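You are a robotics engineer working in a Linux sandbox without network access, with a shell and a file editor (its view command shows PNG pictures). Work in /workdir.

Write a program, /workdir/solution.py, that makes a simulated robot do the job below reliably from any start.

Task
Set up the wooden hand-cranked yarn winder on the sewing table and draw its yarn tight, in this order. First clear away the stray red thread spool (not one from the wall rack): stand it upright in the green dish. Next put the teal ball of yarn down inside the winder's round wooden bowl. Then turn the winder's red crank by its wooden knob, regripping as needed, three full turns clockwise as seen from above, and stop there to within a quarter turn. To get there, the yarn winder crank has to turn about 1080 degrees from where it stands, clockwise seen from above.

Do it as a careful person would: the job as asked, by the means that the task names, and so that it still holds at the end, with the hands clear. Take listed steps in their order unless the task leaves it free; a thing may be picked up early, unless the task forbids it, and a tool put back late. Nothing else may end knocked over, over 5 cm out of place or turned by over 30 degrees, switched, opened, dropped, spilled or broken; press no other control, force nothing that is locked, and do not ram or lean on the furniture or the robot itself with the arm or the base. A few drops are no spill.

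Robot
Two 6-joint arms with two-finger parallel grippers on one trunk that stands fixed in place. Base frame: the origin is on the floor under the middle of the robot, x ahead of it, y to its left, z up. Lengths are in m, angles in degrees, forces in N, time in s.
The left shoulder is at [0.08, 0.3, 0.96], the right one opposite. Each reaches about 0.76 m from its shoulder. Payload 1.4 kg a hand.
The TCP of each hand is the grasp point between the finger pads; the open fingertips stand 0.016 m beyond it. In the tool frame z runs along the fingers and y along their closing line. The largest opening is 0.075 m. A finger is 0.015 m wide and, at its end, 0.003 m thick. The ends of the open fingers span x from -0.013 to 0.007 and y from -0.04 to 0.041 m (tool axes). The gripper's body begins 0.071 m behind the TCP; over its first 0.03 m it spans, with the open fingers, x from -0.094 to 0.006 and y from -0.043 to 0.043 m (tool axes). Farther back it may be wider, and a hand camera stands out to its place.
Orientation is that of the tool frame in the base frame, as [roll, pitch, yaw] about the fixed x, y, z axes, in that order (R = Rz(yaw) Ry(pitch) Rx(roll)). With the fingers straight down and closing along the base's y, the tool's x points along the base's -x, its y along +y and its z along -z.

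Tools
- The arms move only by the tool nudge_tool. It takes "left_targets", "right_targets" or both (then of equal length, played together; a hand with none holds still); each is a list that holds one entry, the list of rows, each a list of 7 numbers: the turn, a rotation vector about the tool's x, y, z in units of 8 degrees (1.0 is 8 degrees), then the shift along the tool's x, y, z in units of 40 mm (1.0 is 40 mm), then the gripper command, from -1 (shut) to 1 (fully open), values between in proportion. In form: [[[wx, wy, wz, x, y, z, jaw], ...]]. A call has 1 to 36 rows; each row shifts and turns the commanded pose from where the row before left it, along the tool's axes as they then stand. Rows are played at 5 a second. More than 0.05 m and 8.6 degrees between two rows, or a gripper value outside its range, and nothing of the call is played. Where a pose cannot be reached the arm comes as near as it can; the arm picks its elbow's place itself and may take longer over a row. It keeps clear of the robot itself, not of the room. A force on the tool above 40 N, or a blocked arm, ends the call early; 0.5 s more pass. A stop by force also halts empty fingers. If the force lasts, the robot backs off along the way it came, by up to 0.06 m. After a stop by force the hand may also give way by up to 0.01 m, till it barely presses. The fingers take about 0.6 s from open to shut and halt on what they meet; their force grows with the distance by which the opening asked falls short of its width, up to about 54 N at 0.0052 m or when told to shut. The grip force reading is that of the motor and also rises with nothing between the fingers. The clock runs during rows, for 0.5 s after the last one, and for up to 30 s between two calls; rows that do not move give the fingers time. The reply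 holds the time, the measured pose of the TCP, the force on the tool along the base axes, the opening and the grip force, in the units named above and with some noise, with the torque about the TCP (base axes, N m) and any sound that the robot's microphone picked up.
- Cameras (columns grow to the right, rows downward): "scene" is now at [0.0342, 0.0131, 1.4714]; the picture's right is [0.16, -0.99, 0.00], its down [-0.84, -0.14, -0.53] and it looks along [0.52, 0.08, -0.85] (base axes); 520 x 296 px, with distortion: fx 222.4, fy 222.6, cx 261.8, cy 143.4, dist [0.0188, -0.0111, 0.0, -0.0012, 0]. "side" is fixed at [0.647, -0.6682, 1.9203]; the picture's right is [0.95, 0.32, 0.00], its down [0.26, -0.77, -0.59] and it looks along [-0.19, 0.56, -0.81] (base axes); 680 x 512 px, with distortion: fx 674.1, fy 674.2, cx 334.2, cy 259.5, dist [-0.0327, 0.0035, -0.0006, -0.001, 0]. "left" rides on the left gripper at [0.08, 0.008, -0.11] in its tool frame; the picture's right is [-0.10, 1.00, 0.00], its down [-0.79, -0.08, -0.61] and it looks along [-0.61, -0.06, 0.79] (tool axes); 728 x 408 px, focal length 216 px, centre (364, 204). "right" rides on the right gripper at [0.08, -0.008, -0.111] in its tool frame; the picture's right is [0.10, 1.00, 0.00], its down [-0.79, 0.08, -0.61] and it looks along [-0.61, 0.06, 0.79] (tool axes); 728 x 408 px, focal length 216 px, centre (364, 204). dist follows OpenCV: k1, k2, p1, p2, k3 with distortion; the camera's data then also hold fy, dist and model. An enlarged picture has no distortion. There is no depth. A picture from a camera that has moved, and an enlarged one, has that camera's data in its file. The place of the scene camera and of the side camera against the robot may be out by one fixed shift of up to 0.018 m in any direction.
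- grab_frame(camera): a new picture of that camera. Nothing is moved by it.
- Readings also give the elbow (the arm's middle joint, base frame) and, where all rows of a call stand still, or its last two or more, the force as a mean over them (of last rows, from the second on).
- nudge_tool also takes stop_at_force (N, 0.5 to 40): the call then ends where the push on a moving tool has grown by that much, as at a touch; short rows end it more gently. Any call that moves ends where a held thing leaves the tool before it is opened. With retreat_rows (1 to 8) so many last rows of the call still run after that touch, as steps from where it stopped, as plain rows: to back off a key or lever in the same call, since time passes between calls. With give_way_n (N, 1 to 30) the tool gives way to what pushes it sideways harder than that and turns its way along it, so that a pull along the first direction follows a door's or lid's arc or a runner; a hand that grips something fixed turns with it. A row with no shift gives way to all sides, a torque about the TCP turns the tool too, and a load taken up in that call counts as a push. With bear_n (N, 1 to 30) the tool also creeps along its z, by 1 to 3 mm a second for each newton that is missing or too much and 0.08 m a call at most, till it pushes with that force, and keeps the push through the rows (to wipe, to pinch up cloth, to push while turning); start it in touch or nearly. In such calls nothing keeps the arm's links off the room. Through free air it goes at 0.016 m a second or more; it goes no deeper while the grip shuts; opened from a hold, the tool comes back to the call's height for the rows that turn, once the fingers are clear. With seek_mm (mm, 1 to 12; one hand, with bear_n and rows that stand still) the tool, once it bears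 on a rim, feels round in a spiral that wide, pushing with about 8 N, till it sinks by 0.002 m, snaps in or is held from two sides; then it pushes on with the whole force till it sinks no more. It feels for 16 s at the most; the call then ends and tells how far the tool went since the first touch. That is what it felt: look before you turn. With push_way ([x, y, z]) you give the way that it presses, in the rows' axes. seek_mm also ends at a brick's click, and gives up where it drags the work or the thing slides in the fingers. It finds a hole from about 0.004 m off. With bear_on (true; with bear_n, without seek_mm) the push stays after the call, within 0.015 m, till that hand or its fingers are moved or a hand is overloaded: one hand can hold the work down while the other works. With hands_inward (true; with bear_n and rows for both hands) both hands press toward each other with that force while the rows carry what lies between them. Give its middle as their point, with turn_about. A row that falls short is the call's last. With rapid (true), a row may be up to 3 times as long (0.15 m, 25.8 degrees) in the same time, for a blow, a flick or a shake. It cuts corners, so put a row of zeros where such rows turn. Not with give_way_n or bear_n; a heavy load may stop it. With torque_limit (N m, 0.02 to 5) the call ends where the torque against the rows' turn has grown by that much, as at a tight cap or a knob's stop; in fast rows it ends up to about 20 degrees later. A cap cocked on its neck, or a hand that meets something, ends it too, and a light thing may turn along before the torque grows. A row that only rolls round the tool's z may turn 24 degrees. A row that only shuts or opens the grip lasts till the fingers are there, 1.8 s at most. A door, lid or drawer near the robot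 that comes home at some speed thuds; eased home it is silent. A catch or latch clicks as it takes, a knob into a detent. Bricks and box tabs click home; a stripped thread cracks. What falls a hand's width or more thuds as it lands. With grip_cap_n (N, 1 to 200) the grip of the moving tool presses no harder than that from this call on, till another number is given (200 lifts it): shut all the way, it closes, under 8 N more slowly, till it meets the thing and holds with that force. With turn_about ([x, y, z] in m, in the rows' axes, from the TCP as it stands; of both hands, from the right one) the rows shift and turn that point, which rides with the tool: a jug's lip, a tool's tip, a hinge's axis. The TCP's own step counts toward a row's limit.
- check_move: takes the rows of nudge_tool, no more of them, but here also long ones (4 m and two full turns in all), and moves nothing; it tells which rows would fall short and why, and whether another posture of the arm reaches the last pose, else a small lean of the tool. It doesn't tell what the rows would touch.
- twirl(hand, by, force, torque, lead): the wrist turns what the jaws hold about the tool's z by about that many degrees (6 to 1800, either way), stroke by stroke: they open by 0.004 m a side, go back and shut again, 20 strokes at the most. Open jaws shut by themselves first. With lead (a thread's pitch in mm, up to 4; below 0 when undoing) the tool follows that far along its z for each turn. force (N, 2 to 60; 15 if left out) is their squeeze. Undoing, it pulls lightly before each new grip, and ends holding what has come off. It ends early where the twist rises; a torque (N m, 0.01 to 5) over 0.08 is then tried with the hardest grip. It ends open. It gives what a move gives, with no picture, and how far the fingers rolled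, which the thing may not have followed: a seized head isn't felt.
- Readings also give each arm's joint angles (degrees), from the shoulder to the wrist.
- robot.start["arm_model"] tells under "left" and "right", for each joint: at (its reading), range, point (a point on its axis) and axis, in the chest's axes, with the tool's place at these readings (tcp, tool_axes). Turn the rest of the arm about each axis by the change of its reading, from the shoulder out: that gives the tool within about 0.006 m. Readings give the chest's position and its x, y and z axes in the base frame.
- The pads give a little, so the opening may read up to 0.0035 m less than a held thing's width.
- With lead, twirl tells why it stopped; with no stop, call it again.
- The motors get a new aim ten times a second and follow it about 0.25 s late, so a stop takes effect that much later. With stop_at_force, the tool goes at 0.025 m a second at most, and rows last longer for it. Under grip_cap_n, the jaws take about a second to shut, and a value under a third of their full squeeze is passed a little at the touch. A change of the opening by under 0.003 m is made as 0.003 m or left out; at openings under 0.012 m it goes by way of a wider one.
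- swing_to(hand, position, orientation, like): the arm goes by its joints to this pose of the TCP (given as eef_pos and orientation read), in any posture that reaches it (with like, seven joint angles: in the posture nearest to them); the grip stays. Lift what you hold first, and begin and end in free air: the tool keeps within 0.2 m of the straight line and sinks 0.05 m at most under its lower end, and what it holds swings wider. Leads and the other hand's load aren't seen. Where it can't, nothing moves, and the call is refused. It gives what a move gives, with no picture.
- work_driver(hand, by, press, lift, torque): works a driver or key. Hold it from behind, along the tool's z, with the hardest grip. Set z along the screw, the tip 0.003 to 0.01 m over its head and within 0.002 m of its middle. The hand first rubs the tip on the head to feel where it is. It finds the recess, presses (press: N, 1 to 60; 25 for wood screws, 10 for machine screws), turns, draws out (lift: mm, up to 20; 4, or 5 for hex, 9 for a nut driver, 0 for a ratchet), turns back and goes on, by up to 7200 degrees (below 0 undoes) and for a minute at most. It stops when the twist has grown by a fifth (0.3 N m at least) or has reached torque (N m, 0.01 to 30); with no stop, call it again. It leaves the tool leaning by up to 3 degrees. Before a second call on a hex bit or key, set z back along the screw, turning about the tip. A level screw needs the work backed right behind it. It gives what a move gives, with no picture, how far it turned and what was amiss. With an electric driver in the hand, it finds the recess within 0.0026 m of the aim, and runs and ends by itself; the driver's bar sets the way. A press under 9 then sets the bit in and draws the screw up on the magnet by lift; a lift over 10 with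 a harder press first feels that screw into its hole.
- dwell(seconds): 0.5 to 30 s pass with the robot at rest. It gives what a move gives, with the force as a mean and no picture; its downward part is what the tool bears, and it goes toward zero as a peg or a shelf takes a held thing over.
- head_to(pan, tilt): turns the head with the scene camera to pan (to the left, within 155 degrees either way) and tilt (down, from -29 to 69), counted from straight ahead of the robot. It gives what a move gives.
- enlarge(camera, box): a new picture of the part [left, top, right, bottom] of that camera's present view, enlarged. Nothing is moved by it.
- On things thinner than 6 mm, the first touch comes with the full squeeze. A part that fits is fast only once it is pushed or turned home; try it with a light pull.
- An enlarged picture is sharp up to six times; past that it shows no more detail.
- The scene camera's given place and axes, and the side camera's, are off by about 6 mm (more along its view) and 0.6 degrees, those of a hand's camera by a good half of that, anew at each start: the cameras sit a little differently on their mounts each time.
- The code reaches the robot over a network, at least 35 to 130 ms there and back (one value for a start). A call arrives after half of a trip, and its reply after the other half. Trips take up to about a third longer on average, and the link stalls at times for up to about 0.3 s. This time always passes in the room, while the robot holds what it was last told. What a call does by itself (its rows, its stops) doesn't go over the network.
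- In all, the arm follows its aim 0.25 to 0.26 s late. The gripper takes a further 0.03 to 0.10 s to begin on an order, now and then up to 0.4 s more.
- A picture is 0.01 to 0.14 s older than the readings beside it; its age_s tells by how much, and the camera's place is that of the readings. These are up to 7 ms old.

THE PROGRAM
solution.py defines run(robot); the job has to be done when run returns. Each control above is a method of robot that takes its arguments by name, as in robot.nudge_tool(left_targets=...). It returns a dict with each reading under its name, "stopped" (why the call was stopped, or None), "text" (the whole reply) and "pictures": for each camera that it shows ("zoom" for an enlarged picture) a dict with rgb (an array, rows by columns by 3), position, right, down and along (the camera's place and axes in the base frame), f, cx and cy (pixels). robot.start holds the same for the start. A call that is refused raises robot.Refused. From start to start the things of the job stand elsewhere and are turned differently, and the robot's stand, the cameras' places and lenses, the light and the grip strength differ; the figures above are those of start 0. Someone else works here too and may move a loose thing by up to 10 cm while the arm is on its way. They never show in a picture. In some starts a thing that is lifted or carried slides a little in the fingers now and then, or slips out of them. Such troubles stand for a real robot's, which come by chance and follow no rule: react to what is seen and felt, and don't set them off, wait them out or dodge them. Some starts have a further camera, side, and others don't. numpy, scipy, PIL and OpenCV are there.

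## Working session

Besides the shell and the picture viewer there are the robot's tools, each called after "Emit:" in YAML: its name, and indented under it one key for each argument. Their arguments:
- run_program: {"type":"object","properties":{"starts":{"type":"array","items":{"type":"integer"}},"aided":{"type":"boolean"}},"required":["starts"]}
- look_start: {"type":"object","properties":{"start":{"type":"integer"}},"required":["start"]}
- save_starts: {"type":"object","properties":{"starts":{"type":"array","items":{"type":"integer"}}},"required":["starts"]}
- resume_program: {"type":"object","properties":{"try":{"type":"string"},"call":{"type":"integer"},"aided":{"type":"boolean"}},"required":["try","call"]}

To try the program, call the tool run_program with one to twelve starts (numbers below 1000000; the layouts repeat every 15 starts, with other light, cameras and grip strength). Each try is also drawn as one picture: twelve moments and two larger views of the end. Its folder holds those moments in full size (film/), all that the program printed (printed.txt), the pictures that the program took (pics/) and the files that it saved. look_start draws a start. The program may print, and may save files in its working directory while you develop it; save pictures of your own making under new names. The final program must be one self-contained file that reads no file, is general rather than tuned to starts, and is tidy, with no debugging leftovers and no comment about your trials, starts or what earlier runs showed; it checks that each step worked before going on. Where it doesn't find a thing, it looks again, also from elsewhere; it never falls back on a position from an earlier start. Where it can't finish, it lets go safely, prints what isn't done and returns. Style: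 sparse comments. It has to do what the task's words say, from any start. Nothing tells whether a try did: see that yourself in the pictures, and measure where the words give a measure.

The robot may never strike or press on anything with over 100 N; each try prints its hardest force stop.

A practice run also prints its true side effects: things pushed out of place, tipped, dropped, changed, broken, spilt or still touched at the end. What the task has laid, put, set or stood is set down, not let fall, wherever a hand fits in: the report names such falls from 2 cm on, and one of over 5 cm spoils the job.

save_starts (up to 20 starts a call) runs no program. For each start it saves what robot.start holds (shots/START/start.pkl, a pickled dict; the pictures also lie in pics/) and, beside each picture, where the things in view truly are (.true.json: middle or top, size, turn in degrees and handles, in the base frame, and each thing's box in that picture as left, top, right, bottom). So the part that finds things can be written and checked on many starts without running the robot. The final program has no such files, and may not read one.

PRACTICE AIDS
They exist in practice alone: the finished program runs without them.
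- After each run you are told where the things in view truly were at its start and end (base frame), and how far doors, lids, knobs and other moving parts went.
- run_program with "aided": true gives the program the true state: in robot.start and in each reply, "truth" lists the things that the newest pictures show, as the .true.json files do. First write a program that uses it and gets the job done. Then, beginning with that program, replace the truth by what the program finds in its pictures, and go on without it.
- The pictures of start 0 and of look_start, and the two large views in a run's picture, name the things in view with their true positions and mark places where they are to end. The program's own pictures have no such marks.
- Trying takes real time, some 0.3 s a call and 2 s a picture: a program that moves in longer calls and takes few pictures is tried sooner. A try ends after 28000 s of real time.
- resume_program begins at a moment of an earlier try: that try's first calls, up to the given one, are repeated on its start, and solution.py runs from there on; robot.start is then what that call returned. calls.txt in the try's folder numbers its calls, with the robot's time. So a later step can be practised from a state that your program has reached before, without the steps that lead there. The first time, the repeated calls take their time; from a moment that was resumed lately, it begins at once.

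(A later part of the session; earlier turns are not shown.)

Emit:
run_program:
  starts: [0,2,3,5]
  aided: true

```text
start 0: the program ran to its end; ended at 300 s after 195 calls; force stops 0; side effects: none; picture: runs/007_start0/film.png
truly, at the start (base frame, m): thread spool middle [0.63, -0.06, 0.839], turned 90.0 degrees; button dish middle [0.301, 0.146, 0.795], turned -160.0 degrees; leftover yarn middle [0.452, -0.058, 0.809], turned 160.0 degrees; yarn bowl top [0.63, 0.055, 0.798], turned -90.0 degrees; yarn winder crank middle [0.625, -0.155, 0.82], turned to 90.0 degrees (shut 0.0, open 360.0); label maker word key middle [0.558, 0.3, 0.822], slid to -0.0 (shut 0.0, open 0.002); label maker power key middle [0.558, 0.334, 0.822], slid to -0.0 (shut 0.0, open 0.002); label maker print key middle [0.558, 0.266, 0.822], slid to -0.0 (shut 0.0, open 0.002); label maker middle [0.61, 0.3, 0.8], turned -90.0 degrees; tape cover middle [0.653, 0.3, 0.822], turned to -0.0 degrees (shut 0.0, open 100.0); winder spindle middle [0.612, 0.475, 0.823], turned to 0.0 degrees (shut 0.0, open 360.0); bobbin winder start key middle [0.575, 0.534, 0.822], slid to -0.0 (shut 0.0, open 0.002); bobbin winder middle [0.6, 0.52, 0.806], turned -90.0 degrees; yarn winder platter middle [0.63, -0.065, 0.813], turned to 270.0 degrees (shut 0.0, open 360.0); empty bobbin middle [0.54, 0.63, 0.786], turned 90.0 degrees; thread spool middle [0.737, 0.442, 0.803], turned -64.0 degrees
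truly, at the end (base frame, m): thread spool middle [0.304, 0.148, 0.807], turned 112.0 degrees; button dish middle [0.301, 0.146, 0.795], turned -161.0 degrees; leftover yarn middle [0.625, 0.057, 0.827], turned 165.0 degrees; yarn bowl top [0.63, 0.055, 0.798], turned -90.0 degrees; yarn winder crank middle [0.625, -0.155, 0.82], turned to 1171.0 degrees (shut 0.0, open 360.0); bobbin winder start key middle [0.575, 0.534, 0.822], slid to -0.0 (shut 0.0, open 0.002); label maker power key middle [0.558, 0.334, 0.822], slid to -0.0 (shut 0.0, open 0.002); empty bobbin middle [0.54, 0.63, 0.786], turned 90.0 degrees; winder spindle middle [0.612, 0.475, 0.823], turned to 0.0 degrees (shut 0.0, open 360.0); bobbin winder middle [0.6, 0.52, 0.806], turned -90.0 degrees; label maker word key middle [0.558, 0.3, 0.822], slid to -0.0 (shut 0.0, open 0.002); empty bobbin middle [0.546, 0.665, 0.786], turned 90.0 degrees; label maker print key middle [0.558, 0.266, 0.822], slid to -0.0 (shut 0.0, open 0.002); empty bobbin middle [0.552, 0.7, 0.786], turned 90.0 degrees; label maker middle [0.61, 0.3, 0.8], turned -90.0 degrees; sewing machine stitch dial middle [0.637, 0.7, 0.98], turned to 0.0 degrees (shut 0.0, open 160.0)
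truly, parts that move: yarn winder crank turns from 0 (shut) to 360 (open) degrees: 90 at the start, 90 to 1171 on the way, 1171 at the end; label maker word key slides from 0 (shut) to 2 (open) mm: -0 at the start, -0 to -0 on the way, -0 at the end; label maker power key slides from 0 (shut) to 2 (open) mm: -0 at the start, -0 to -0 on the way, -0 at the end; label maker print key slides from 0 (shut) to 2 (open) mm: -0 at the start, -0 to -0 on the way, -0 at the end; tape cover turns from 0 (shut) to 100 (open) degrees: -0 at the start, -0 to -0 on the way, -0 at the end; winder spindle turns from 0 (shut) to 360 (open) degrees: 0 at the start, 0 to 0 on the way, 0 at the end; bobbin winder start key slides from 0 (shut) to 2 (open) mm: -0 at the start, -0 to -0 on the way, -0 at the end; yarn winder platter turns from 0 (shut) to 360 (open) degrees: 270 at the start, 270 to 3512.9 on the way, 3512.9 at the end
52 Trouble: the ball is not where it was
195 Done.

start 2: the program ran to its end; ended at 273 s after 179 calls; force stops 0; side effects: none; picture: runs/007_start2/film.png
truly, at the start (base frame, m): thread spool middle [0.63, 0.04, 0.839], turned 90.0 degrees; button dish middle [0.452, 0.233, 0.795], turned -163.0 degrees; leftover yarn middle [0.464, 0.018, 0.809], turned 128.0 degrees; yarn bowl top [0.63, 0.155, 0.798], turned -90.0 degrees; yarn winder crank middle [0.625, -0.055, 0.82], turned to 90.0 degrees (shut 0.0, open 360.0); label maker print key middle [0.558, 0.366, 0.822], slid to -0.0 (shut 0.0, open 0.002); label maker word key middle [0.558, 0.4, 0.822], slid to -0.0 (shut 0.0, open 0.002); label maker power key middle [0.558, 0.434, 0.822], slid to -0.0 (shut 0.0, open 0.002); label maker middle [0.61, 0.4, 0.8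], turned -90.0 degrees; tape cover middle [0.653, 0.4, 0.822], turned to -0.0 degrees (shut 0.0, open 100.0); notions drawer middle [0.442, 0.08, 0.633], slid to 0.0 (shut 0.0, open 0.368); winder spindle middle [0.612, 0.575, 0.823], turned to 0.0 degrees (shut 0.0, open 360.0); yarn winder platter middle [0.63, 0.035, 0.813], turned to 270.0 degrees (shut 0.0, open 360.0); bobbin winder start key middle [0.575, 0.634, 0.822], slid to -0.0 (shut 0.0, open 0.002); bobbin winder middle [0.6, 0.62, 0.806], turned -90.0 degrees; thread spool middle [0.737, 0.542, 0.803], turned -64.0 degrees
truly, at the end (base frame, m): thread spool middle [0.453, 0.234, 0.807], turned 91.0 degrees; button dish middle [0.452, 0.233, 0.795], turned -163.0 degrees; leftover yarn middle [0.623, 0.158, 0.827], turned 150.0 degrees; yarn bowl top [0.63, 0.155, 0.798], turned -90.0 degrees; yarn winder crank middle [0.625, -0.055, 0.82], turned to 1175.2 degrees (shut 0.0, open 360.0); label maker power key middle [0.558, 0.434, 0.822], slid to -0.0 (shut 0.0, open 0.002); label maker word key middle [0.558, 0.4, 0.822], slid to -0.0 (shut 0.0, open 0.002); label maker print key middle [0.558, 0.366, 0.822], slid to -0.0 (shut 0.0, open 0.002); bobbin winder start key middle [0.575, 0.634, 0.822], slid to -0.0 (shut 0.0, open 0.002); winder spindle middle [0.612, 0.575, 0.823], turned to 0.0 degrees (shut 0.0, open 360.0); label maker middle [0.61, 0.4, 0.8], turned -90.0 degrees; bobbin winder middle [0.6, 0.62, 0.806], turned -90.0 degrees; empty bobbin middle [0.54, 0.73, 0.786], turned 90.0 degrees; tape cover middle [0.653, 0.4, 0.822], turned to -0.0 degrees (shut 0.0, open 100.0)
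truly, parts that move: yarn winder crank turns from 0 (shut) to 360 (open) degrees: 90 at the start, 90 to 1175.2 on the way, 1175.2 at the end; label maker print key slides from 0 (shut) to 2 (open) mm: -0 at the start, -0 to -0 on the way, -0 at the end; label maker word key slides from 0 (shut) to 2 (open) mm: -0 at the start, -0 to -0 on the way, -0 at the end; label maker power key slides from 0 (shut) to 2 (open) mm: -0 at the start, -0 to -0 on the way, -0 at the end; tape cover turns from 0 (shut) to 100 (open) degrees: -0 at the start, -0 to -0 on the way, -0 at the end; notions drawer slides from 0 (shut) to 368 (open) mm: 0 at the start, 0 to 0 on the way, 0 at the end; winder spindle turns from 0 (shut) to 360 (open) degrees: 0 at the start, 0 to 0 on the way, 0 at the end; yarn winder platter turns from 0 (shut) to 360 (open) degrees: 270 at the start, 269.9 to 3525.7 on the way, 3525.7 at the end
179 Done.

start 3: the program ran to its end; ended at 298 s after 189 calls; force stops 0; side effects: none; picture: runs/007_start3/film.png
truly, at the start (base frame, m): thread spool middle [0.63, -0.01, 0.839], turned 90.0 degrees; button dish middle [0.312, 0.161, 0.795], turned -5.0 degrees; leftover yarn middle [0.473, 0.006, 0.809], turned -37.0 degrees; yarn bowl top [0.63, 0.105, 0.798], turned -90.0 degrees; yarn winder crank middle [0.625, -0.105, 0.82], turned to 90.0 degrees (shut 0.0, open 360.0); label maker print key middle [0.558, 0.316, 0.822], slid to -0.0 (shut 0.0, open 0.002); label maker word key middle [0.558, 0.35, 0.822], slid to -0.0 (shut 0.0, open 0.002); label maker power key middle [0.558, 0.384, 0.822], slid to -0.0 (shut 0.0, open 0.002); label maker middle [0.61, 0.35, 0.8], turned -90.0 degrees; tape cover middle [0.653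, 0.35, 0.822], turned to -0.0 degrees (shut 0.0, open 100.0); winder spindle middle [0.612, 0.525, 0.823], turned to 0.0 degrees (shut 0.0, open 360.0); bobbin winder start key middle [0.575, 0.584, 0.822], slid to -0.0 (shut 0.0, open 0.002); bobbin winder middle [0.6, 0.57, 0.806], turned -90.0 degrees; notions drawer middle [0.442, 0.03, 0.633], slid to 0.0 (shut 0.0, open 0.368); yarn winder platter middle [0.63, -0.015, 0.813], turned to 270.0 degrees (shut 0.0, open 360.0); thread spool middle [0.737, 0.492, 0.803], turned -64.0 degrees
truly, at the end (base frame, m): thread spool middle [0.315, 0.165, 0.807], turned 102.0 degrees; button dish middle [0.312, 0.161, 0.795], turned -5.0 degrees; leftover yarn middle [0.629, 0.109, 0.827], turned -36.0 degrees; yarn bowl top [0.63, 0.105, 0.798], turned -90.0 degrees; yarn winder crank middle [0.625, -0.106, 0.82], turned to 1161.7 degrees (shut 0.0, open 360.0); label maker power key middle [0.558, 0.384, 0.822], slid to -0.0 (shut 0.0, open 0.002); label maker word key middle [0.558, 0.35, 0.822], slid to -0.0 (shut 0.0, open 0.002); bobbin winder start key middle [0.575, 0.584, 0.822], slid to -0.0 (shut 0.0, open 0.002); label maker print key middle [0.558, 0.316, 0.822], slid to -0.0 (shut 0.0, open 0.002); winder spindle middle [0.612, 0.525, 0.823], turned to 0.0 degrees (shut 0.0, open 360.0); bobbin winder middle [0.6, 0.57, 0.806], turned -90.0 degrees; empty bobbin middle [0.54, 0.68, 0.786], turned 90.0 degrees; label maker middle [0.61, 0.35, 0.8], turned -90.0 degrees; empty bobbin middle [0.546, 0.715, 0.786], turned 90.0 degrees; tape cover middle [0.653, 0.35, 0.822], turned to -0.0 degrees (shut 0.0, open 100.0); empty bobbin middle [0.552, 0.75, 0.786], turned 90.0 degrees
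truly, parts that move: yarn winder crank turns from 0 (shut) to 360 (open) degrees: 90 at the start, 90 to 1161.7 on the way, 1161.7 at the end; label maker print key slides from 0 (shut) to 2 (open) mm: -0 at the start, -0 to -0 on the way, -0 at the end; label maker word key slides from 0 (shut) to 2 (open) mm: -0 at the start, -0 to -0 on the way, -0 at the end; label maker power key slides from 0 (shut) to 2 (open) mm: -0 at the start, -0 to -0 on the way, -0 at the end; tape cover turns from 0 (shut) to 100 (open) degrees: -0 at the start, -0 to -0 on the way, -0 at the end; winder spindle turns from 0 (shut) to 360 (open) degrees: 0 at the start, 0 to 0 on the way, 0 at the end; bobbin winder start key slides from 0 (shut) to 2 (open) mm: -0 at the start, -0 to -0 on the way, -0 at the end; notions drawer slides from 0 (shut) to 368 (open) mm: 0 at the start, 0 to 0 on the way, 0 at the end
159 Trouble: the knob is not in the hand
189 Done.

start 5: the program ran to its end; ended at 366 s after 263 calls; force stops 0; side effects: none; picture: runs/007_start5/film.png
truly, at the start (base frame, m): thread spool middle [0.63, -0.06, 0.839], turned 90.0 degrees; button dish middle [0.379, 0.124, 0.795], turned -5.0 degrees; leftover yarn middle [0.375, -0.105, 0.809], turned 25.0 degrees; yarn bowl top [0.63, 0.055, 0.798], turned -90.0 degrees; yarn winder crank middle [0.625, -0.155, 0.82], turned to 90.0 degrees (shut 0.0, open 360.0); label maker word key middle [0.558, 0.3, 0.822], slid to -0.0 (shut 0.0, open 0.002); label maker power key middle [0.558, 0.334, 0.822], slid to -0.0 (shut 0.0, open 0.002); label maker print key middle [0.558, 0.266, 0.822], slid to -0.0 (shut 0.0, open 0.002); label maker middle [0.61, 0.3, 0.8], turned -90.0 degrees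; tape cover middle [0.653, 0.3, 0.822], turned to -0.0 degrees (shut 0.0, open 100.0); winder spindle middle [0.612, 0.475, 0.823], turned to 0.0 degrees (shut 0.0, open 360.0); bobbin winder start key middle [0.575, 0.534, 0.822], slid to -0.0 (shut 0.0, open 0.002); bobbin winder middle [0.6, 0.52, 0.806], turned -90.0 degrees; yarn winder platter middle [0.63, -0.065, 0.813], turned to 270.0 degrees (shut 0.0, open 360.0); empty bobbin middle [0.54, 0.63, 0.786], turned 90.0 degrees; thread spool middle [0.737, 0.442, 0.803], turned -64.0 degrees
truly, at the end (base frame, m): thread spool middle [0.379, 0.125, 0.807], turned 123.0 degrees; button dish middle [0.379, 0.124, 0.795], turned -5.0 degrees; leftover yarn middle [0.627, 0.06, 0.827], turned 54.0 degrees; yarn bowl top [0.63, 0.055, 0.798], turned -90.0 degrees; yarn winder crank middle [0.625, -0.155, 0.82], turned to 1170.9 degrees (shut 0.0, open 360.0); bobbin winder start key middle [0.575, 0.534, 0.822], slid to -0.0 (shut 0.0, open 0.002); label maker power key middle [0.558, 0.334, 0.822], slid to -0.0 (shut 0.0, open 0.002); empty bobbin middle [0.54, 0.63, 0.786], turned 90.0 degrees; winder spindle middle [0.612, 0.475, 0.823], turned to 0.0 degrees (shut 0.0, open 360.0); bobbin winder middle [0.6, 0.52, 0.806], turned -90.0 degrees; label maker word key middle [0.558, 0.3, 0.822], slid to -0.0 (shut 0.0, open 0.002); empty bobbin middle [0.546, 0.665, 0.786], turned 90.0 degrees; label maker print key middle [0.558, 0.266, 0.822], slid to -0.0 (shut 0.0, open 0.002); empty bobbin middle [0.552, 0.7, 0.786], turned 90.0 degrees; label maker middle [0.61, 0.3, 0.8], turned -90.0 degrees; sewing machine stitch dial middle [0.637, 0.7, 0.98], turned to 0.0 degrees (shut 0.0, open 160.0)
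truly, parts that move: yarn winder crank turns from 0 (shut) to 360 (open) degrees: 90 at the start, 90 to 1170.9 on the way, 1170.9 at the end; label maker word key slides from 0 (shut) to 2 (open) mm: -0 at the start, -0 to -0 on the way, -0 at the end; label maker power key slides from 0 (shut) to 2 (open) mm: -0 at the start, -0 to -0 on the way, -0 at the end; label maker print key slides from 0 (shut) to 2 (open) mm: -0 at the start, -0 to -0 on the way, -0 at the end; tape cover turns from 0 (shut) to 100 (open) degrees: -0 at the start, -0 to -0 on the way, -0 at the end; winder spindle turns from 0 (shut) to 360 (open) degrees: 0 at the start, 0 to 0 on the way, 0 at the end; bobbin winder start key slides from 0 (shut) to 2 (open) mm: -0 at the start, -0 to -0 on the way, -0 at the end; yarn winder platter turns from 0 (shut) to 360 (open) degrees: 270 at the start, 270 to 3512.6 on the way, 3512.6 at the end
122 Trouble: the right arm stopped: out of reach
145 Trouble: the right arm stopped: out of reach
162 Trouble: the right arm stopped: out of reach
180 Trouble: the right arm stopped: out of reach
203 Trouble: the right arm stopped: out of reach
220 Trouble: the right arm stopped: out of reach
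238 Trouble: the right arm stopped: out of reach
256 Trouble: the right arm stopped: out of reach
263 Done.
```

```bash
cd /workdir && cut -c1-230 runs/007_start0/out.txt | sed -n 1,125p
```

```text
1 t=3.0 l n=12 at=[0.3102 0.48   0.9583] off=[ 0.2  0.  -1.6] az=0 ti=10 rot=0.2 gap=0.075 F=[2.9, 0.4, 0.4] 
2 t=6.1 r n=12 at=[ 0.3113 -0.4811  0.9564] off=[ 1.3 -1.1 -3.5] az=0 ti=10 rot=0.5 gap=0.075 F=[3.5, -2.3, 1.3] 
  fit#3 crank s=1.00 c=[ 0.6367 -0.1649  0.82  ] d=[  5.7 -22.4   0. ] ax=[-0.  0.  1.] [([0.625, -0.155, 0.82], 90.0)]
  fit#4 bowl s=0.91 c=[0.6346 0.0493 0.798 ] d=[-2.1  4.2  0. ] ax=[-0. -0.  1.] [([0.63, 0.055, 0.798], None)]
  crank 180
  fit#5 dish s=1.00 c=[0.2981 0.1386 0.784 ] d=[-0.5  1.3  0. ] ax=[-0. -0.  1.] [([0.301, 0.146, 0.795], 0)]
  fit#6 ball s=0.97 c=[ 0.4546 -0.0673  0.8085] d=[-0.6 -0.   0. ] ax=[-0.  0.  1.] [([0.452, -0.058, 0.809], 0)]
  fit#7 spool s=0.23 c=[ 0.6214 -0.123   0.843 ] d=[6.8 4.1 0. ] ax=[-0. -0.  1.] [([0.63, -0.06, 0.839], 0)]
  fit#8 spool s=0.74 c=[ 0.6369 -0.0679  0.839 ] d=[10.2 -2.1  0. ] ax=[ 0. -0.  1.] [([0.63, -0.06, 0.839], 0)]
PLAN right Pose(point=array([ 0.6369, -0.0679,  0.844 ]), azimuth=np.float64(36.91908249878206), tilt=45)
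12 t=14.9 r n=22 at=[ 0.571  -0.118   0.9225] off=[-3.7 -3.4  0.7] az=37 ti=45 rot=0.3 gap=0.075 F=[-4.7, -2.2, 0.0] 
  fit#9 fingers s=0.64 c=[ 0.5704 -0.1171  0.9202] d=[-0.6  0.9 -2.3] ax=[ 0. -0.  1.] 
  fit#10 spool s=0.97 c=[ 0.6296 -0.0588  0.8514] d=[-7.3  9.1 12.4] ax=[ 0.01 -0.02  1.  ] [([0.63, -0.06, 0.839], 0)]
15 t=17.0 r n=5 at=[ 0.6037 -0.0813  0.8991] off=[ 1.4 -2.7  4.3] az=37 ti=45 rot=0.6 gap=0.075 F=[-8.5, -3.2, -1.2] 
16 t=17.8 r n=1 at=[ 0.5982 -0.0824  0.8884] off=[ 0.9 -3.1 -2.8] az=37 ti=45 rot=0.5 gap=0.075 F=[4.7, 1.2, -0.2] 
17 t=18.6 r n=1 at=[ 0.5957 -0.0834  0.887 ] off=[ -2.   -4.4 -11.3] az=37 ti=45 rot=1.3 gap=0.075 F=[-2.1, -1.8, -2.8] 
  fit#11 spool s=1.00 c=[ 0.6274 -0.0574  0.851 ] d=[-2.2  1.4 -0.4] ax=[-0.01 -0.03  1.  ] [([0.63, -0.06, 0.839], 0)]
19 t=19.8 r n=2 at=[ 0.6142 -0.0687  0.8957] off=[ 1.3 -3.   6.8] az=37 ti=45 rot=0.9 gap=0.075 F=[-6.9, -2.0, -0.5] 
20 t=20.9 r n=2 at=[ 0.6121 -0.0685  0.8778] off=[ 2.4 -1.4  6.9] az=37 ti=45 rot=0.6 gap=0.075 F=[1.5, -0.3, 2.0] 
  fit#12 spool s=1.00 c=[ 0.6272 -0.0557  0.8494] d=[-0.2  1.7 -1.7] ax=[-0.   -0.03  1.  ] [([0.63, -0.06, 0.839], 0)]
22 t=22.4 r n=3 at=[ 0.6249 -0.0587  0.8524] off=[ 0.1 -4.4  5. ] az=37 ti=45 rot=0.2 gap=0.075 F=[-10.0, -4.2, 0.4] 
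23 t=23.2 r n=1 at=[ 0.629  -0.0552  0.8543] off=[ 1.9 -4.   4.9] az=37 ti=45 rot=0.6 gap=0.075 F=[-7.4, -3.6, 0.2] 
  fit#13 spool s=1.00 c=[ 0.6274 -0.0548  0.848 ] d=[ 0.2  0.8 -1.4] ax=[-0.02 -0.04  1.  ] [([0.63, -0.06, 0.839], 0)]
25 t=27.2 r n=4 at=[ 0.6299 -0.0547  0.855 ] off=[ 2.8 -3.5  5.6] az=37 ti=45 rot=0.7 gap=0.0311 F=[1.3, -0.9, 1.2] 
26 t=28.6 r n=4 at=[ 0.6299 -0.0547  0.855 ] off=[ 2.8 -3.5  5.6] az=37 ti=45 rot=0.7 gap=0.0311 F=[0.4, 1.4, 0.9] 
27 t=30.1 r n=4 at=[ 0.6257 -0.0548  0.8792] off=[ -1.4  -3.6 -15.2] az=37 ti=45 rot=1.3 gap=0.0311 F=[4.7, 0.8, -2.5] 
  fit#14 spool s=0.97 c=[ 0.6232 -0.0569  0.8743] d=[-0.7 -2.4  1.4] ax=[-0.02 -0.06  1.  ] [([0.626, -0.061, 0.863], 2)]
29 t=34.9 r n=19 at=[0.291  0.1185 0.8702] off=[ 2.5 -2.6 -6.8] az=62 ti=40 rot=0.9 gap=0.0311 F=[1.9, 1.1, -0.5] 
  fit#15 dish s=0.86 c=[0.2971 0.161  0.7955] d=[-1.  22.3 11.5] ax=[ 0.01 -0.05  1.  ] [([0.301, 0.146, 0.795], 0)]
  fit#16 spool s=1.00 c=[0.2891 0.1152 0.8644] d=[-0.4  0.  -1.2] ax=[0.05 0.02 1.  ] [([0.296, 0.107, 0.852], 7)]
32 t=36.7 r n=4 at=[0.2982 0.1606 0.8667] off=[ 1.2 -2.4  1.8] az=62 ti=40 rot=0.4 gap=0.0311 F=[-2.6, -7.9, -0.3] 
33 t=37.5 r n=1 at=[0.299 0.162 0.861] off=[ 0.6 -0.8  4.6] az=62 ti=40 rot=0.5 gap=0.0311 F=[0.5, -1.0, 1.2] 
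34 t=38.3 r n=1 at=[0.3001 0.1625 0.859 ] off=[1.2 1.3 5.5] az=62 ti=40 rot=0.6 gap=0.0311 F=[0.9, 0.9, 1.8] 
35 t=39.5 r n=3 at=[0.2996 0.1605 0.8325] off=[1.3 1.4 6.9] az=62 ti=40 rot=0.7 gap=0.0311 F=[-0.2, 1.2, 2.2] 
36 t=40.4 r n=1 at=[0.2997 0.1606 0.8274] off=[1.4 1.5 5.8] az=62 ti=40 rot=0.6 gap=0.0311 F=[-0.4, 0.0, 1.6] 
37 t=41.2 r n=1 at=[0.3003 0.1613 0.8268] off=[2.  2.2 9.2] az=62 ti=40 rot=0.8 gap=0.0311 F=[-0.1, 0.8, 2.0] 
38 t=42.8 r n=4 at=[0.3005 0.1609 0.826 ] off=[2.2 1.8 8.4] az=62 ti=40 rot=0.7 gap=0.0552 F=[-0.2, -0.1, 2.0] 
39 t=45.1 r n=8 at=[0.2744 0.1141 0.8797] off=[ 2.2  3.  -3. ] az=62 ti=40 rot=0.2 gap=0.0552 F=[2.4, 4.8, 0.3] 
40 t=51.3 r n=27 at=[ 0.3105 -0.4786  0.9546] off=[ 0.5  1.4 -5.3] az=0 ti=10 rot=1.0 gap=0.075 F=[0.0, 0.8, -1.9] 
  fit#18 crank s=1.00 c=[ 0.6367 -0.165   0.82  ] d=[ 0.  -0.1  0. ] ax=[-0.  0.  1.] [([0.625, -0.155, 0.82], 90.0)]
  crank 180
  fit#19 dish s=1.00 c=[0.2983 0.1384 0.784 ] d=[ 0.3 -0.3  0. ] ax=[-0. -0.  1.] [([0.301, 0.146, 0.795], 0)]
  fit#20 ball s=0.98 c=[ 0.4547 -0.0672  0.8085] d=[0.1 0.1 0. ] ax=[-0.  0.  1.] [([0.452, -0.058, 0.809], 0)]
  fit#21 spool s=0.88 c=[0.3014 0.1417 0.807 ] d=[3.3 3.1 0. ] ax=[0. 0. 1.] [([0.304, 0.148, 0.807], 0)]
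PLAN left Pose(point=array([ 0.4547, -0.0672,  0.8135]), azimuth=np.float64(-42.93621360311426), tilt=40)
46 t=58.5 l n=24 at=[ 0.4039 -0.0174  0.902 ] off=[1.  1.6 4.2] az=-43 ti=40 rot=0.6 gap=0.075 F=[-2.2, 3.5, 1.1] 
  fit#22 fingers s=0.64 c=[ 0.4104 -0.0216  0.8993] d=[ 6.5 -4.2 -2.7] ax=[0. 0. 1.] 
  fit#23 ball s=1.00 c=[ 0.4552 -0.0593  0.8074] d=[ 0.6  7.9 -1.1] ax=[-0. -0.  1.] [([0.452, -0.058, 0.809], 0)]
49 t=60.5 l n=5 at=[ 0.4246 -0.0337  0.8516] off=[-3.8  2.8  1.4] az=-43 ti=40 rot=0.5 gap=0.075 F=[-5.5, 4.3, 0.8] 
50 t=61.3 l n=1 at=[ 0.4319 -0.0368  0.8555] off=[-1.4  0.8  2.6] az=-43 ti=40 rot=0.4 gap=0.075 F=[-3.8, 2.6, 0.4] 
51 t=62.2 l n=1 at=[ 0.4319 -0.0367  0.8555] off=[ 1.  -1.1  3.7] az=-43 ti=40 rot=0.4 gap=0.075 F=[0.9, -2.5, 1.2] 
  fit#24 ball s=0.11 c=[ 0.4541 -0.0637  0.8013] d=[-1.1 -4.3 -6.1] ax=[-0.  0.  1.] [([0.367, -0.03, 0.809], 0)]
Trouble: the ball is not where it was
53 t=64.6 l n=8 at=[ 0.3926 -0.0011  0.9156] off=[ 1.7 -2.7 -1.3] az=-43 ti=40 rot=0.1 gap=0.075 F=[4.9, -4.6, 0.6] 
54 t=69.8 l n=23 at=[0.3094 0.4776 0.9562] off=[-0.6 -2.4 -3.7] az=0 ti=10 rot=0.9 gap=0.075 F=[-0.1, -0.1, -2.8] 
  fit#26 crank s=1.00 c=[ 0.6367 -0.1648  0.82  ] d=[0.  0.2 0. ] ax=[-0.  0.  1.] [([0.625, -0.155, 0.82], 90.0)]
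  crank 180
  fit#27 dish s=1.00 c=[0.2983 0.1385 0.784 ] d=[0.  0.2 0. ] ax=[-0. -0.  1.] [([0.301, 0.146, 0.795], 0)]
  fit#28 ball s=0.00 c=[ 0.4546 -0.0672  0.8085] d=[-0.  0.  0.] ax=[0. 0. 1.] [([0.367, -0.03, 0.809], 0)]
  fit#29 ball s=0.97 c=[ 0.3674 -0.0397  0.8085] d=[ 0.4 -0.3  0. ] ax=[-0.  0.  1.] [([0.367, -0.03, 0.809], 0)]
  fit#30 spool s=0.88 c=[0.3014 0.1418 0.807 ] d=[0.  0.2 0. ] ax=[0. 0. 1.] [([0.304, 0.148, 0.807], 0)]
PLAN left Pose(point=array([ 0.3674, -0.0397,  0.8135]), azimuth=np.float64(-32.85506079431588), tilt=40)
61 t=76.9 l n=23 at=[ 0.3076 -0.0024  0.9024] off=[-0.4 -1.1  4.6] az=-33 ti=40 rot=0.4 gap=0.075 F=[1.9, -0.5, 1.3] 
  fit#31 ball s=1.00 c=[ 0.3699 -0.0306  0.8075] d=[ 2.5  9.1 -1. ] ax=[-0.01 -0.01  1.  ] [([0.367, -0.03, 0.809], 0)]
63 t=78.8 l n=5 at=[ 0.3371 -0.0072  0.8493] off=[-3.5  2.8 -0.5] az=-33 ti=40 rot=0.5 gap=0.075 F=[-2.7, 1.9, 2.2] 
64 t=79.6 l n=1 at=[ 0.3426 -0.0136  0.8566] off=[-1.1  0.2  1.7] az=-33 ti=40 rot=0.6 gap=0.075 F=[-2.7, 2.1, 0.8] 
65 t=80.4 l n=1 at=[ 0.3425 -0.0134  0.8562] off=[ 1.2 -2.2  3.5] az=-33 ti=40 rot=0.7 gap=0.075 F=[0.3, -2.5, 0.9] 
  fit#32 ball s=1.00 c=[ 0.3716 -0.0295  0.808 ] d=[1.7 1.1 0.5] ax=[-0.02 -0.01  1.  ] [([0.367, -0.03, 0.809], 0)]
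67 t=81.8 l n=3 at=[ 0.3499 -0.0136  0.8325] off=[-4.   3.2  0.3] az=-33 ti=40 rot=0.5 gap=0.075 F=[-2.1, 2.5, 1.0] 
68 t=82.7 l n=1 at=[ 0.3575 -0.0225  0.839 ] off=[-1.6 -0.4  3.5] az=-33 ti=40 rot=0.7 gap=0.075 F=[-2.8, 3.1, 1.2] 
69 t=83.5 l n=1 at=[ 0.3569 -0.0217  0.8378] off=[ 0.2 -3.1  5.5] az=-33 ti=40 rot=0.7 gap=0.075 F=[0.9, -2.0, 1.3] 
  fit#33 ball s=1.00 c=[ 0.3713 -0.0291  0.8085] d=[-0.3  0.3  0.6] ax=[-0.01 -0.01  1.  ] [([0.367, -0.03, 0.809], 0)]
71 t=84.9 l n=3 at=[ 0.367  -0.0253  0.8094] off=[-4.1  0.7  1.4] az=-33 ti=40 rot=0.4 gap=0.075 F=[-3.1, 2.9, 1.8] 
72 t=85.7 l n=1 at=[ 0.3747 -0.0317  0.8148] off=[-0.7 -1.9  2.7] az=-33 ti=40 rot=0.7 gap=0.075 F=[-0.7, 1.0, -0.4] 
73 t=86.6 l n=1 at=[ 0.3726 -0.0298  0.8126] off=[ 0.7 -2.5  1.7] az=-33 ti=40 rot=0.4 gap=0.075 F=[0.7, -1.6, 0.4] 
  fit#34 ball s=1.00 c=[ 0.3719 -0.0297  0.8088] d=[ 0.6 -0.6  0.3] ax=[-0.01 -0.    1.  ] [([0.367, -0.03, 0.809], 0)]
75 t=89.0 l n=4 at=[ 0.3721 -0.0299  0.8121] off=[ 0.2 -2.6  1.2] az=-33 ti=40 rot=0.3 gap=0.0557 F=[2.7, -3.9, 1.1] 
76 t=90.4 l n=4 at=[ 0.3716 -0.03    0.8117] off=[-0.3 -2.7  0.8] az=-33 ti=40 rot=0.3 gap=0.0513 F=[1.1, -1.1, 0.2] 
77 t=91.8 l n=4 at=[ 0.3668 -0.0238  0.8458] off=[ -5.1   3.5 -10.1] az=-33 ti=40 rot=1.4 gap=0.0513 F=[-0.9, 0.2, -3.8] 
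  fit#35 ball s=1.00 c=[ 0.3745 -0.0289  0.8401] d=[ 8.5 -5.3 -1.9] ax=[ 0.01 -0.03  1.  ] [([0.362, -0.024, 0.842], 2)]
79 t=95.5 l n=14 at=[0.6166 0.0559 0.8996] off=[ 0.3 -1.4  3.1] az=-24 ti=45 rot=0.3 gap=0.0513 F=[-6.8, 2.4, -0.6] 
  fit#36 bowl s=0.86 c=[0.6369 0.0589 0.7973] d=[ 2.3  9.6 -0.7] ax=[-0.01 -0.03  1.  ] [([0.63, 0.055, 0.798], None)]
  fit#37 ball s=0.86 c=[0.6263 0.0515 0.895 ] d=[ 0.8 -0.3  0.1] ax=[-0.08  0.03  1.  ] [([0.613, 0.054, 0.897], 4)]
82 t=97.4 l n=4 at=[0.6236 0.0612 0.8666] off=[-2.2 -0.3  4.6] az=-24 ti=45 rot=0.4 gap=0.0513 F=[-1.8, -0.1, 0.3] 
83 t=98.2 l n=1 at=[0.6227 0.0614 0.8583] off=[-5.5  0.9 -2.2] az=-24 ti=45 rot=1.1 gap=0.0513 F=[-8.2, 2.2, 0.2] 
84 t=99.0 l n=1 at=[0.6292 0.0586 0.8683] off=[-2.4 -0.6  1. ] az=-24 ti=45 rot=0.4 gap=0.0513 F=[-11.6, 4.1, -2.4] 
85 t=100.3 l n=3 at=[0.6263 0.0599 0.8415] off=[-2.1 -0.8  4.4] az=-24 ti=45 rot=0.5 gap=0.0513 F=[0.6, -0.7, 0.8] 
86 t=101.1 l n=1 at=[0.6266 0.0595 0.8399] off=[-1.6 -1.4  6.2] az=-24 ti=45 rot=0.4 gap=0.0513 F=[1.0, -1.1, 1.1] 
87 t=101.9 l n=1 at=[0.627  0.0598 0.8356] off=[-1.2 -1.1  5.9] az=-24 ti=45 rot=0.4 gap=0.0513 F=[-0.1, -0.8, 1.2] 
88 t=102.8 l n=1 at=[0.6262 0.0599 0.8313] off=[-2.  -1.   5.6] az=-24 ti=45 rot=0.4 gap=0.0513 F=[-0.1, -0.4, 0.6] 
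89 t=103.6 l n=1 at=[0.6273 0.0594 0.831 ] off=[-0.9 -1.5  9.3] az=-24 ti=45 rot=0.4 gap=0.0513 F=[-0.3, -0.6, 1.6] 
90 t=105.2 l n=4 at=[0.6282 0.0596 0.8304] off=[ 0.  -1.3  8.7] az=-24 ti=45 rot=0.7 gap=0.0738 F=[-1.0, 0.2, 3.4] 
91 t=107.5 l n=8 at=[0.5765 0.082  0.8768] off=[ 3.4 -2.9 -5.1] az=-24 ti=45 rot=0.1 gap=0.075 F=[5.8, -2.5, -1.5] 
92 t=112.7 l n=23 at=[0.3132 0.4787 0.9604] off=[ 3.2 -1.3  0.5] az=0 ti=10 rot=0.3 gap=0.075 F=[2.9, 1.6, 1.0] 
  fit#39 crank s=1.00 c=[ 0.6367 -0.1649  0.82  ] d=[ 0.  -0.1  0. ] ax=[-0.  0.  1.] [([0.625, -0.155, 0.82], 90.0)]
  crank 180
  fit#40 dish s=1.00 c=[0.2983 0.1385 0.784 ] d=[0. 0. 0.] ax=[-0. -0.  1.] [([0.301, 0.146, 0.795], 0)]
  fit#41 ball s=0.91 c=[0.6314 0.0508 0.8265] d=[-3.2  1.5  0. ] ax=[-0.  0.  1.] [([0.625, 0.057, 0.827], 0)]
  fit#42 spool s=0.88 c=[0.3011 0.1416 0.807 ] d=[-0.3 -0.2  0. ] ax=[0. 0. 1.] [([0.304, 0.148, 0.807], 0)]
98 t=118.6 r n=19 at=[ 0.5552 -0.2322  0.9673] off=[-1.  -3.8 -1.8] az=56 ti=44 rot=0.9 gap=0.075 F=[-4.3, -0.2, -1.1] 
  fit#43 crank s=0.91 c=[ 0.6328 -0.1524  0.8248] d=[-3.9 12.5  4.8] ax=[ 0.01 -0.01  1.  ] [([0.625, -0.155, 0.82], 90.0)]
100 t=121.0 r n=8 at=[ 0.5798 -0.1835  0.9   ] off=[ 0.9 -3.1  3.2] az=57 ti=44 rot=0.3 gap=0.052 F=[-2.7, -0.7, 0.6] 
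  fit#44 knob s=0.75 c=[ 0.593  -0.1493  0.8601] d=[-2.8  4.7  0.7] ax=[-0.   -0.02  1.  ] 
102 t=122.7 r n=4 at=[ 0.5921 -0.1515  0.8681] off=[-0.9 -2.2  3. ] az=58 ti=44 rot=0.5 gap=0.052 F=[-9.2, -1.2, -0.4] 
  fit#45 knob s=0.76 c=[ 0.5941 -0.1443  0.8579] d=[ 1.1  5.  -2.2] ax=[0.01 0.01 1.  ] 
104 t=123.7 r n=1 at=[ 0.5941 -0.1428  0.8617] off=[-0.9 -0.6  1.8] az=58 ti=44 rot=0.2 gap=0.052 F=[-8.7, -1.9, -0.3] 
  crank 166
105 t=126.3 r n=4 at=[ 0.5951 -0.1434  0.862 ] off=[ 0.1 -1.2  2.1] az=58 ti=44 rot=0.1 gap=0.0207 F=[-1.8, -0.6, 0.9] 
106 t=129.8 r n=14 at=[ 0.6335 -0.1151  0.8636] off=[-4.  -1.   1.6] az=-22 ti=44 rot=2.1 gap=0.0207 F=[-1.5, -0.9, -0.2] 
  crank 92
107 t=131.5 r n=4 at=[ 0.6391 -0.1162  0.8673] off=[ 1.6 -2.1  5.3] az=-22 ti=44 rot=1.0 gap=0.0517 F=[5.6, 2.6, 0.8] 
108 t=135.2 r n=15 at=[ 0.6317 -0.1132  0.8671] off=[-0.6  0.9  2.5] az=57 ti=52 rot=0.5 gap=0.0517 F=[-13.1, -0.6, 0.6] 
  fit#46 knob s=0.73 c=[ 0.6244 -0.1125  0.8605] d=[-7.9  1.7  0.9] ax=[-0.02 -0.06  1.  ] 
110 t=136.2 r n=1 at=[ 0.6235 -0.114   0.8526] off=[ -1.5  -0.6 -10.4] az=57 ti=52 rot=1.3 gap=0.0517 F=[5.4, 1.2, 0.0] 
111 t=137.2 r n=2 at=[ 0.624  -0.1144  0.8613] off=[ -1.9  -2.5 -14.6] az=57 ti=52 rot=1.5 gap=0.0517 F=[-1.3, 1.2, -3.5] 
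  crank 103
112 t=140.0 r n=4 at=[ 0.6239 -0.1137  0.8636] off=[ -2.   -1.8 -12.3] az=57 ti=52 rot=1.3 gap=0.0216 F=[-4.4, -0.8, -0.7] 
113 t=143.4 r n=14 at=[ 0.6685 -0.1373  0.864 ] off=[-3.3  0.   0.4] az=-23 ti=52 rot=2.0 gap=0.0219 F=[-17.0, -7.3, 0.6] 
  crank 25
114 t=145.1 r n=4 at=[ 0.6725 -0.1389  0.868 ] off=[ 0.7 -1.6  4.4] az=-23 ti=52 rot=0.8 gap=0.0517 F=[-1.0, -0.4, 1.0] 
115 t=148.3 r n=13 at=[ 0.6711 -0.1365  0.8708] off=[1.3 1.  4.9] az=52 ti=52 rot=0.5 gap=0.0517 F=[-14.3, -1.3, -0.9] 
  fit#47 knob s=0.54 c=[ 0.6665 -0.1355  0.8611] d=[-3.3  2.   0.2] ax=[-0.01 -0.03  1.  ] 
117 t=149.3 r n=1 at=[ 0.6709 -0.1378  0.867 ] off=[2.5 0.8 6. ] az=52 ti=52 rot=0.5 gap=0.0517 F=[1.8, 0.1, 2.2] 
  crank 25
118 t=151.9 r n=4 at=[ 0.6689 -0.1377  0.863 ] off=[0.5 0.9 2. ] az=52 ti=52 rot=0.4 gap=0.0214 F=[-3.0, 0.1, 0.6] 
```

```bash
cd /workdir && grep -n -B22 -A3 "Trouble" runs/007_start3/out.txt | cut -c1-220; echo; grep -n -B16 -A1 -m1 "Trouble" runs/007_start5/out.txt | cut -c1-600
```

```text
165-143 t=223.3 r n=16 at=[ 0.6245 -0.0564  0.8759] off=[-1.1  2.9  4.4] az=62 ti=60 rot=0.6 gap=0.0516 F=[-6.0, -0.9, -0.2] 
166-  fit#47 knob s=0.72 c=[ 0.6263 -0.0575  0.864 ] d=[ 0.7  1.8 -2.6] ax=[-0.04  0.02  1.  ] 
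167-145 t=224.3 r n=1 at=[ 0.6247 -0.0582  0.8699] off=[-2.7  2.2  5.3] az=62 ti=60 rot=0.5 gap=0.0516 F=[-4.1, -0.3, 1.0] 
168-  crank -620
169-146 t=226.7 r n=4 at=[ 0.6249 -0.058   0.8697] off=[-2.5  2.4  5.1] az=62 ti=60 rot=0.3 gap=0.0218 F=[-2.1, -0.9, 0.1] 
170-147 t=230.1 r n=14 at=[ 0.6654 -0.0842  0.8749] off=[-7.3 -0.8  5.2] az=-18 ti=60 rot=1.4 gap=0.0216 F=[-12.7, -6.9, 2.1] 
171-  crank -697
172-148 t=231.8 r n=4 at=[ 0.6697 -0.0826  0.8757] off=[-3.   0.8  6. ] az=-18 ti=60 rot=0.5 gap=0.0516 F=[-6.3, -3.8, 0.3] 
173-149 t=235.3 r n=14 at=[ 0.665 -0.082  0.882] off=[-1.   3.4  7.8] az=57 ti=56 rot=0.8 gap=0.0516 F=[-12.8, -1.9, -0.1] 
174-  fit#48 knob s=0.61 c=[ 0.6711 -0.0831  0.8638] d=[ 5.1  2.3 -5.4] ax=[-0.06  0.01  1.  ] 
175-151 t=236.3 r n=1 at=[ 0.6665 -0.086   0.875 ] off=[-0.5  2.9  8.7] az=57 ti=56 rot=0.7 gap=0.0516 F=[-11.0, -1.7, 0.6] 
176-  crank -697
177-152 t=238.7 r n=4 at=[ 0.6675 -0.0861  0.8726] off=[0.5 2.8 6.3] az=57 ti=56 rot=0.6 gap=0.0222 F=[1.6, 0.9, 0.8] 
178-153 t=242.2 r n=14 at=[ 0.6467 -0.1288  0.8762] off=[-5.7  1.4  3.6] az=-23 ti=56 rot=1.9 gap=0.0218 F=[-10.4, -5.5, 3.1] 
179-  crank -785
180-154 t=243.9 r n=4 at=[ 0.6496 -0.1293  0.8772] off=[-2.8  0.9  4.6] az=-23 ti=56 rot=1.2 gap=0.052 F=[-6.8, -2.2, 0.2] 
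181-155 t=247.5 r n=15 at=[ 0.648  -0.1242  0.8851] off=[1.  2.9 7.3] az=57 ti=48 rot=1.0 gap=0.052 F=[-12.1, -1.8, -1.2] 
182-  fit#49 knob s=0.61 c=[ 0.6578 -0.1261  0.8597] d=[ 10.9   1.  -13.1] ax=[-0.03  0.06  1.  ] 
183-157 t=248.7 r n=1 at=[ 0.6443 -0.1278  0.8699] off=[-1.6  2.2 -0.6] az=57 ti=48 rot=0.8 gap=0.052 F=[-4.6, 0.4, 0.3] 
184-158 t=249.6 r n=1 at=[ 0.6487 -0.1267  0.8849] off=[0.1 2.6 6.5] az=57 ti=48 rot=0.8 gap=0.052 F=[-12.0, -1.4, -1.0] 
185-  crank -785
186-159 t=252.6 r n=4 at=[ 0.6523 -0.126   0.886 ] off=[3.7 3.3 7.6] az=57 ti=48 rot=1.5 gap=0.0 F=[7.5, 1.2, 2.6] 
187:Trouble: the knob is not in the hand
188-160 t=255.3 r n=4 at=[ 0.6532 -0.1261  0.8874] off=[4.6 3.2 9. ] az=57 ti=48 rot=1.8 gap=0.075 F=[2.3, 0.0, 0.7] 
189-161 t=260.7 r n=24 at=[ 0.3104 -0.4779  0.9601] off=[0.4 2.1 0. ] az=0 ti=10 rot=0.6 gap=0.075 F=[3.7, -2.2, 1.2] 
190-  fit#51 crank s=0.94 c=[ 0.6279 -0.0947  0.82  ] d=[ 0.  -0.1 -0. ] ax=[0. 0. 1.] [([0.632, -0.11, 0.82], 1054.8)]

119-111 t=139.2 r n=1 at=[ 0.652  -0.1864  0.8621] off=[ 1.5  0.4 -0.3] az=50 ti=48 rot=0.1 gap=0.052 F=[2.6, 0.1, 0.4] 
120-112 t=139.9 r n=1 at=[ 0.6494 -0.1864  0.8614] off=[-0.7 -0.8 -7.5] az=50 ti=48 rot=0.7 gap=0.052 F=[-1.1, 0.3, -1.4] 
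121-  crank -58
122-113 t=142.3 r n=4 at=[ 0.6501 -0.187   0.8627] off=[ 0.  -1.4 -6.2] az=50 ti=48 rot=0.6 gap=0.0218 F=[0.1, 1.0, 0.2] 
123-114 t=145.7 r n=14 at=[ 0.6037 -0.1771  0.8594] off=[ 2.4  0.4 -3.3] az=-30 ti=48 rot=2.2 gap=0.0218 F=[-0.7, -1.4, 0.8] 
124-  crank -136
125-115 t=147.2 r n=4 at=[ 0.6026 -0.1778  0.8618] off=[ 1.3 -0.3 -0.9] az=-30 ti=48 rot=0.7 gap=0.0517 F=[-4.0, -3.0, 0.6] 
126-116 t=151.0 r n=16 at=[ 0.6069 -0.1774  0.8696] off=[1.2 0.9 4.3] az=55 ti=40 rot=0.8 gap=0.0517 F=[-2.2, 0.6, 0.4] 
127-  fit#41 knob s=0.77 c=[ 0.5996 -0.1828  0.8665] d=[-6.2 -4.5  6.2] ax=[-0.   -0.04  1.  ] 
128-118 t=151.9 r n=1 at=[ 0.5966 -0.1827  0.8565] off=[ -1.8   0.9 -10.6] az=55 ti=40 rot=1.3 gap=0.0517 F=[11.6, 1.5, -1.2] 
129-119 t=152.9 r n=2 at=[ 0.601  -0.1828  0.8716] off=[ -0.4   0.9 -10.5] az=55 ti=40 rot=0.8 gap=0.0517 F=[-2.0, 0.4, -2.1] 
130-  crank -137
131-120 t=155.3 r n=4 at=[ 0.6009 -0.1824  0.8764] off=[-0.5  1.3 -5.7] az=55 ti=40 rot=0.9 gap=0.0218 F=[5.0, -0.6, 1.2] 
132-121 t=158.6 r n=14 at=[ 0.5995 -0.1265  0.8742] off=[ 2.2  1.7 -2.2] az=-25 ti=40 rot=3.0 gap=0.0218 F=[-9.1, -6.2, 1.0] 
133-  crank -221
134-122 t=160.0 r n=4 at=[ 0.6    -0.1269  0.8743] off=[0. 0. 0.] az=-26 ti=39 rot=0.0 gap=0.0517 F=[-2.4, -1.3, -0.4] ["right hand out of reach, approached as far as the arm can: row 1 (row 1: the arm can't take that pose from this posture; short by 0.0 m and 3.0 degrees)"]
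135:Trouble: the right arm stopped: out of reach
136-123 t=162.2 r n=8 at=[ 0.5519 -0.1048  0.9294] off=[ -0.3  -0.9 -11.3] az=-26 ti=39 rot=1.7 gap=0.0517 F=[0.6, -0.2, -2.8] 
```

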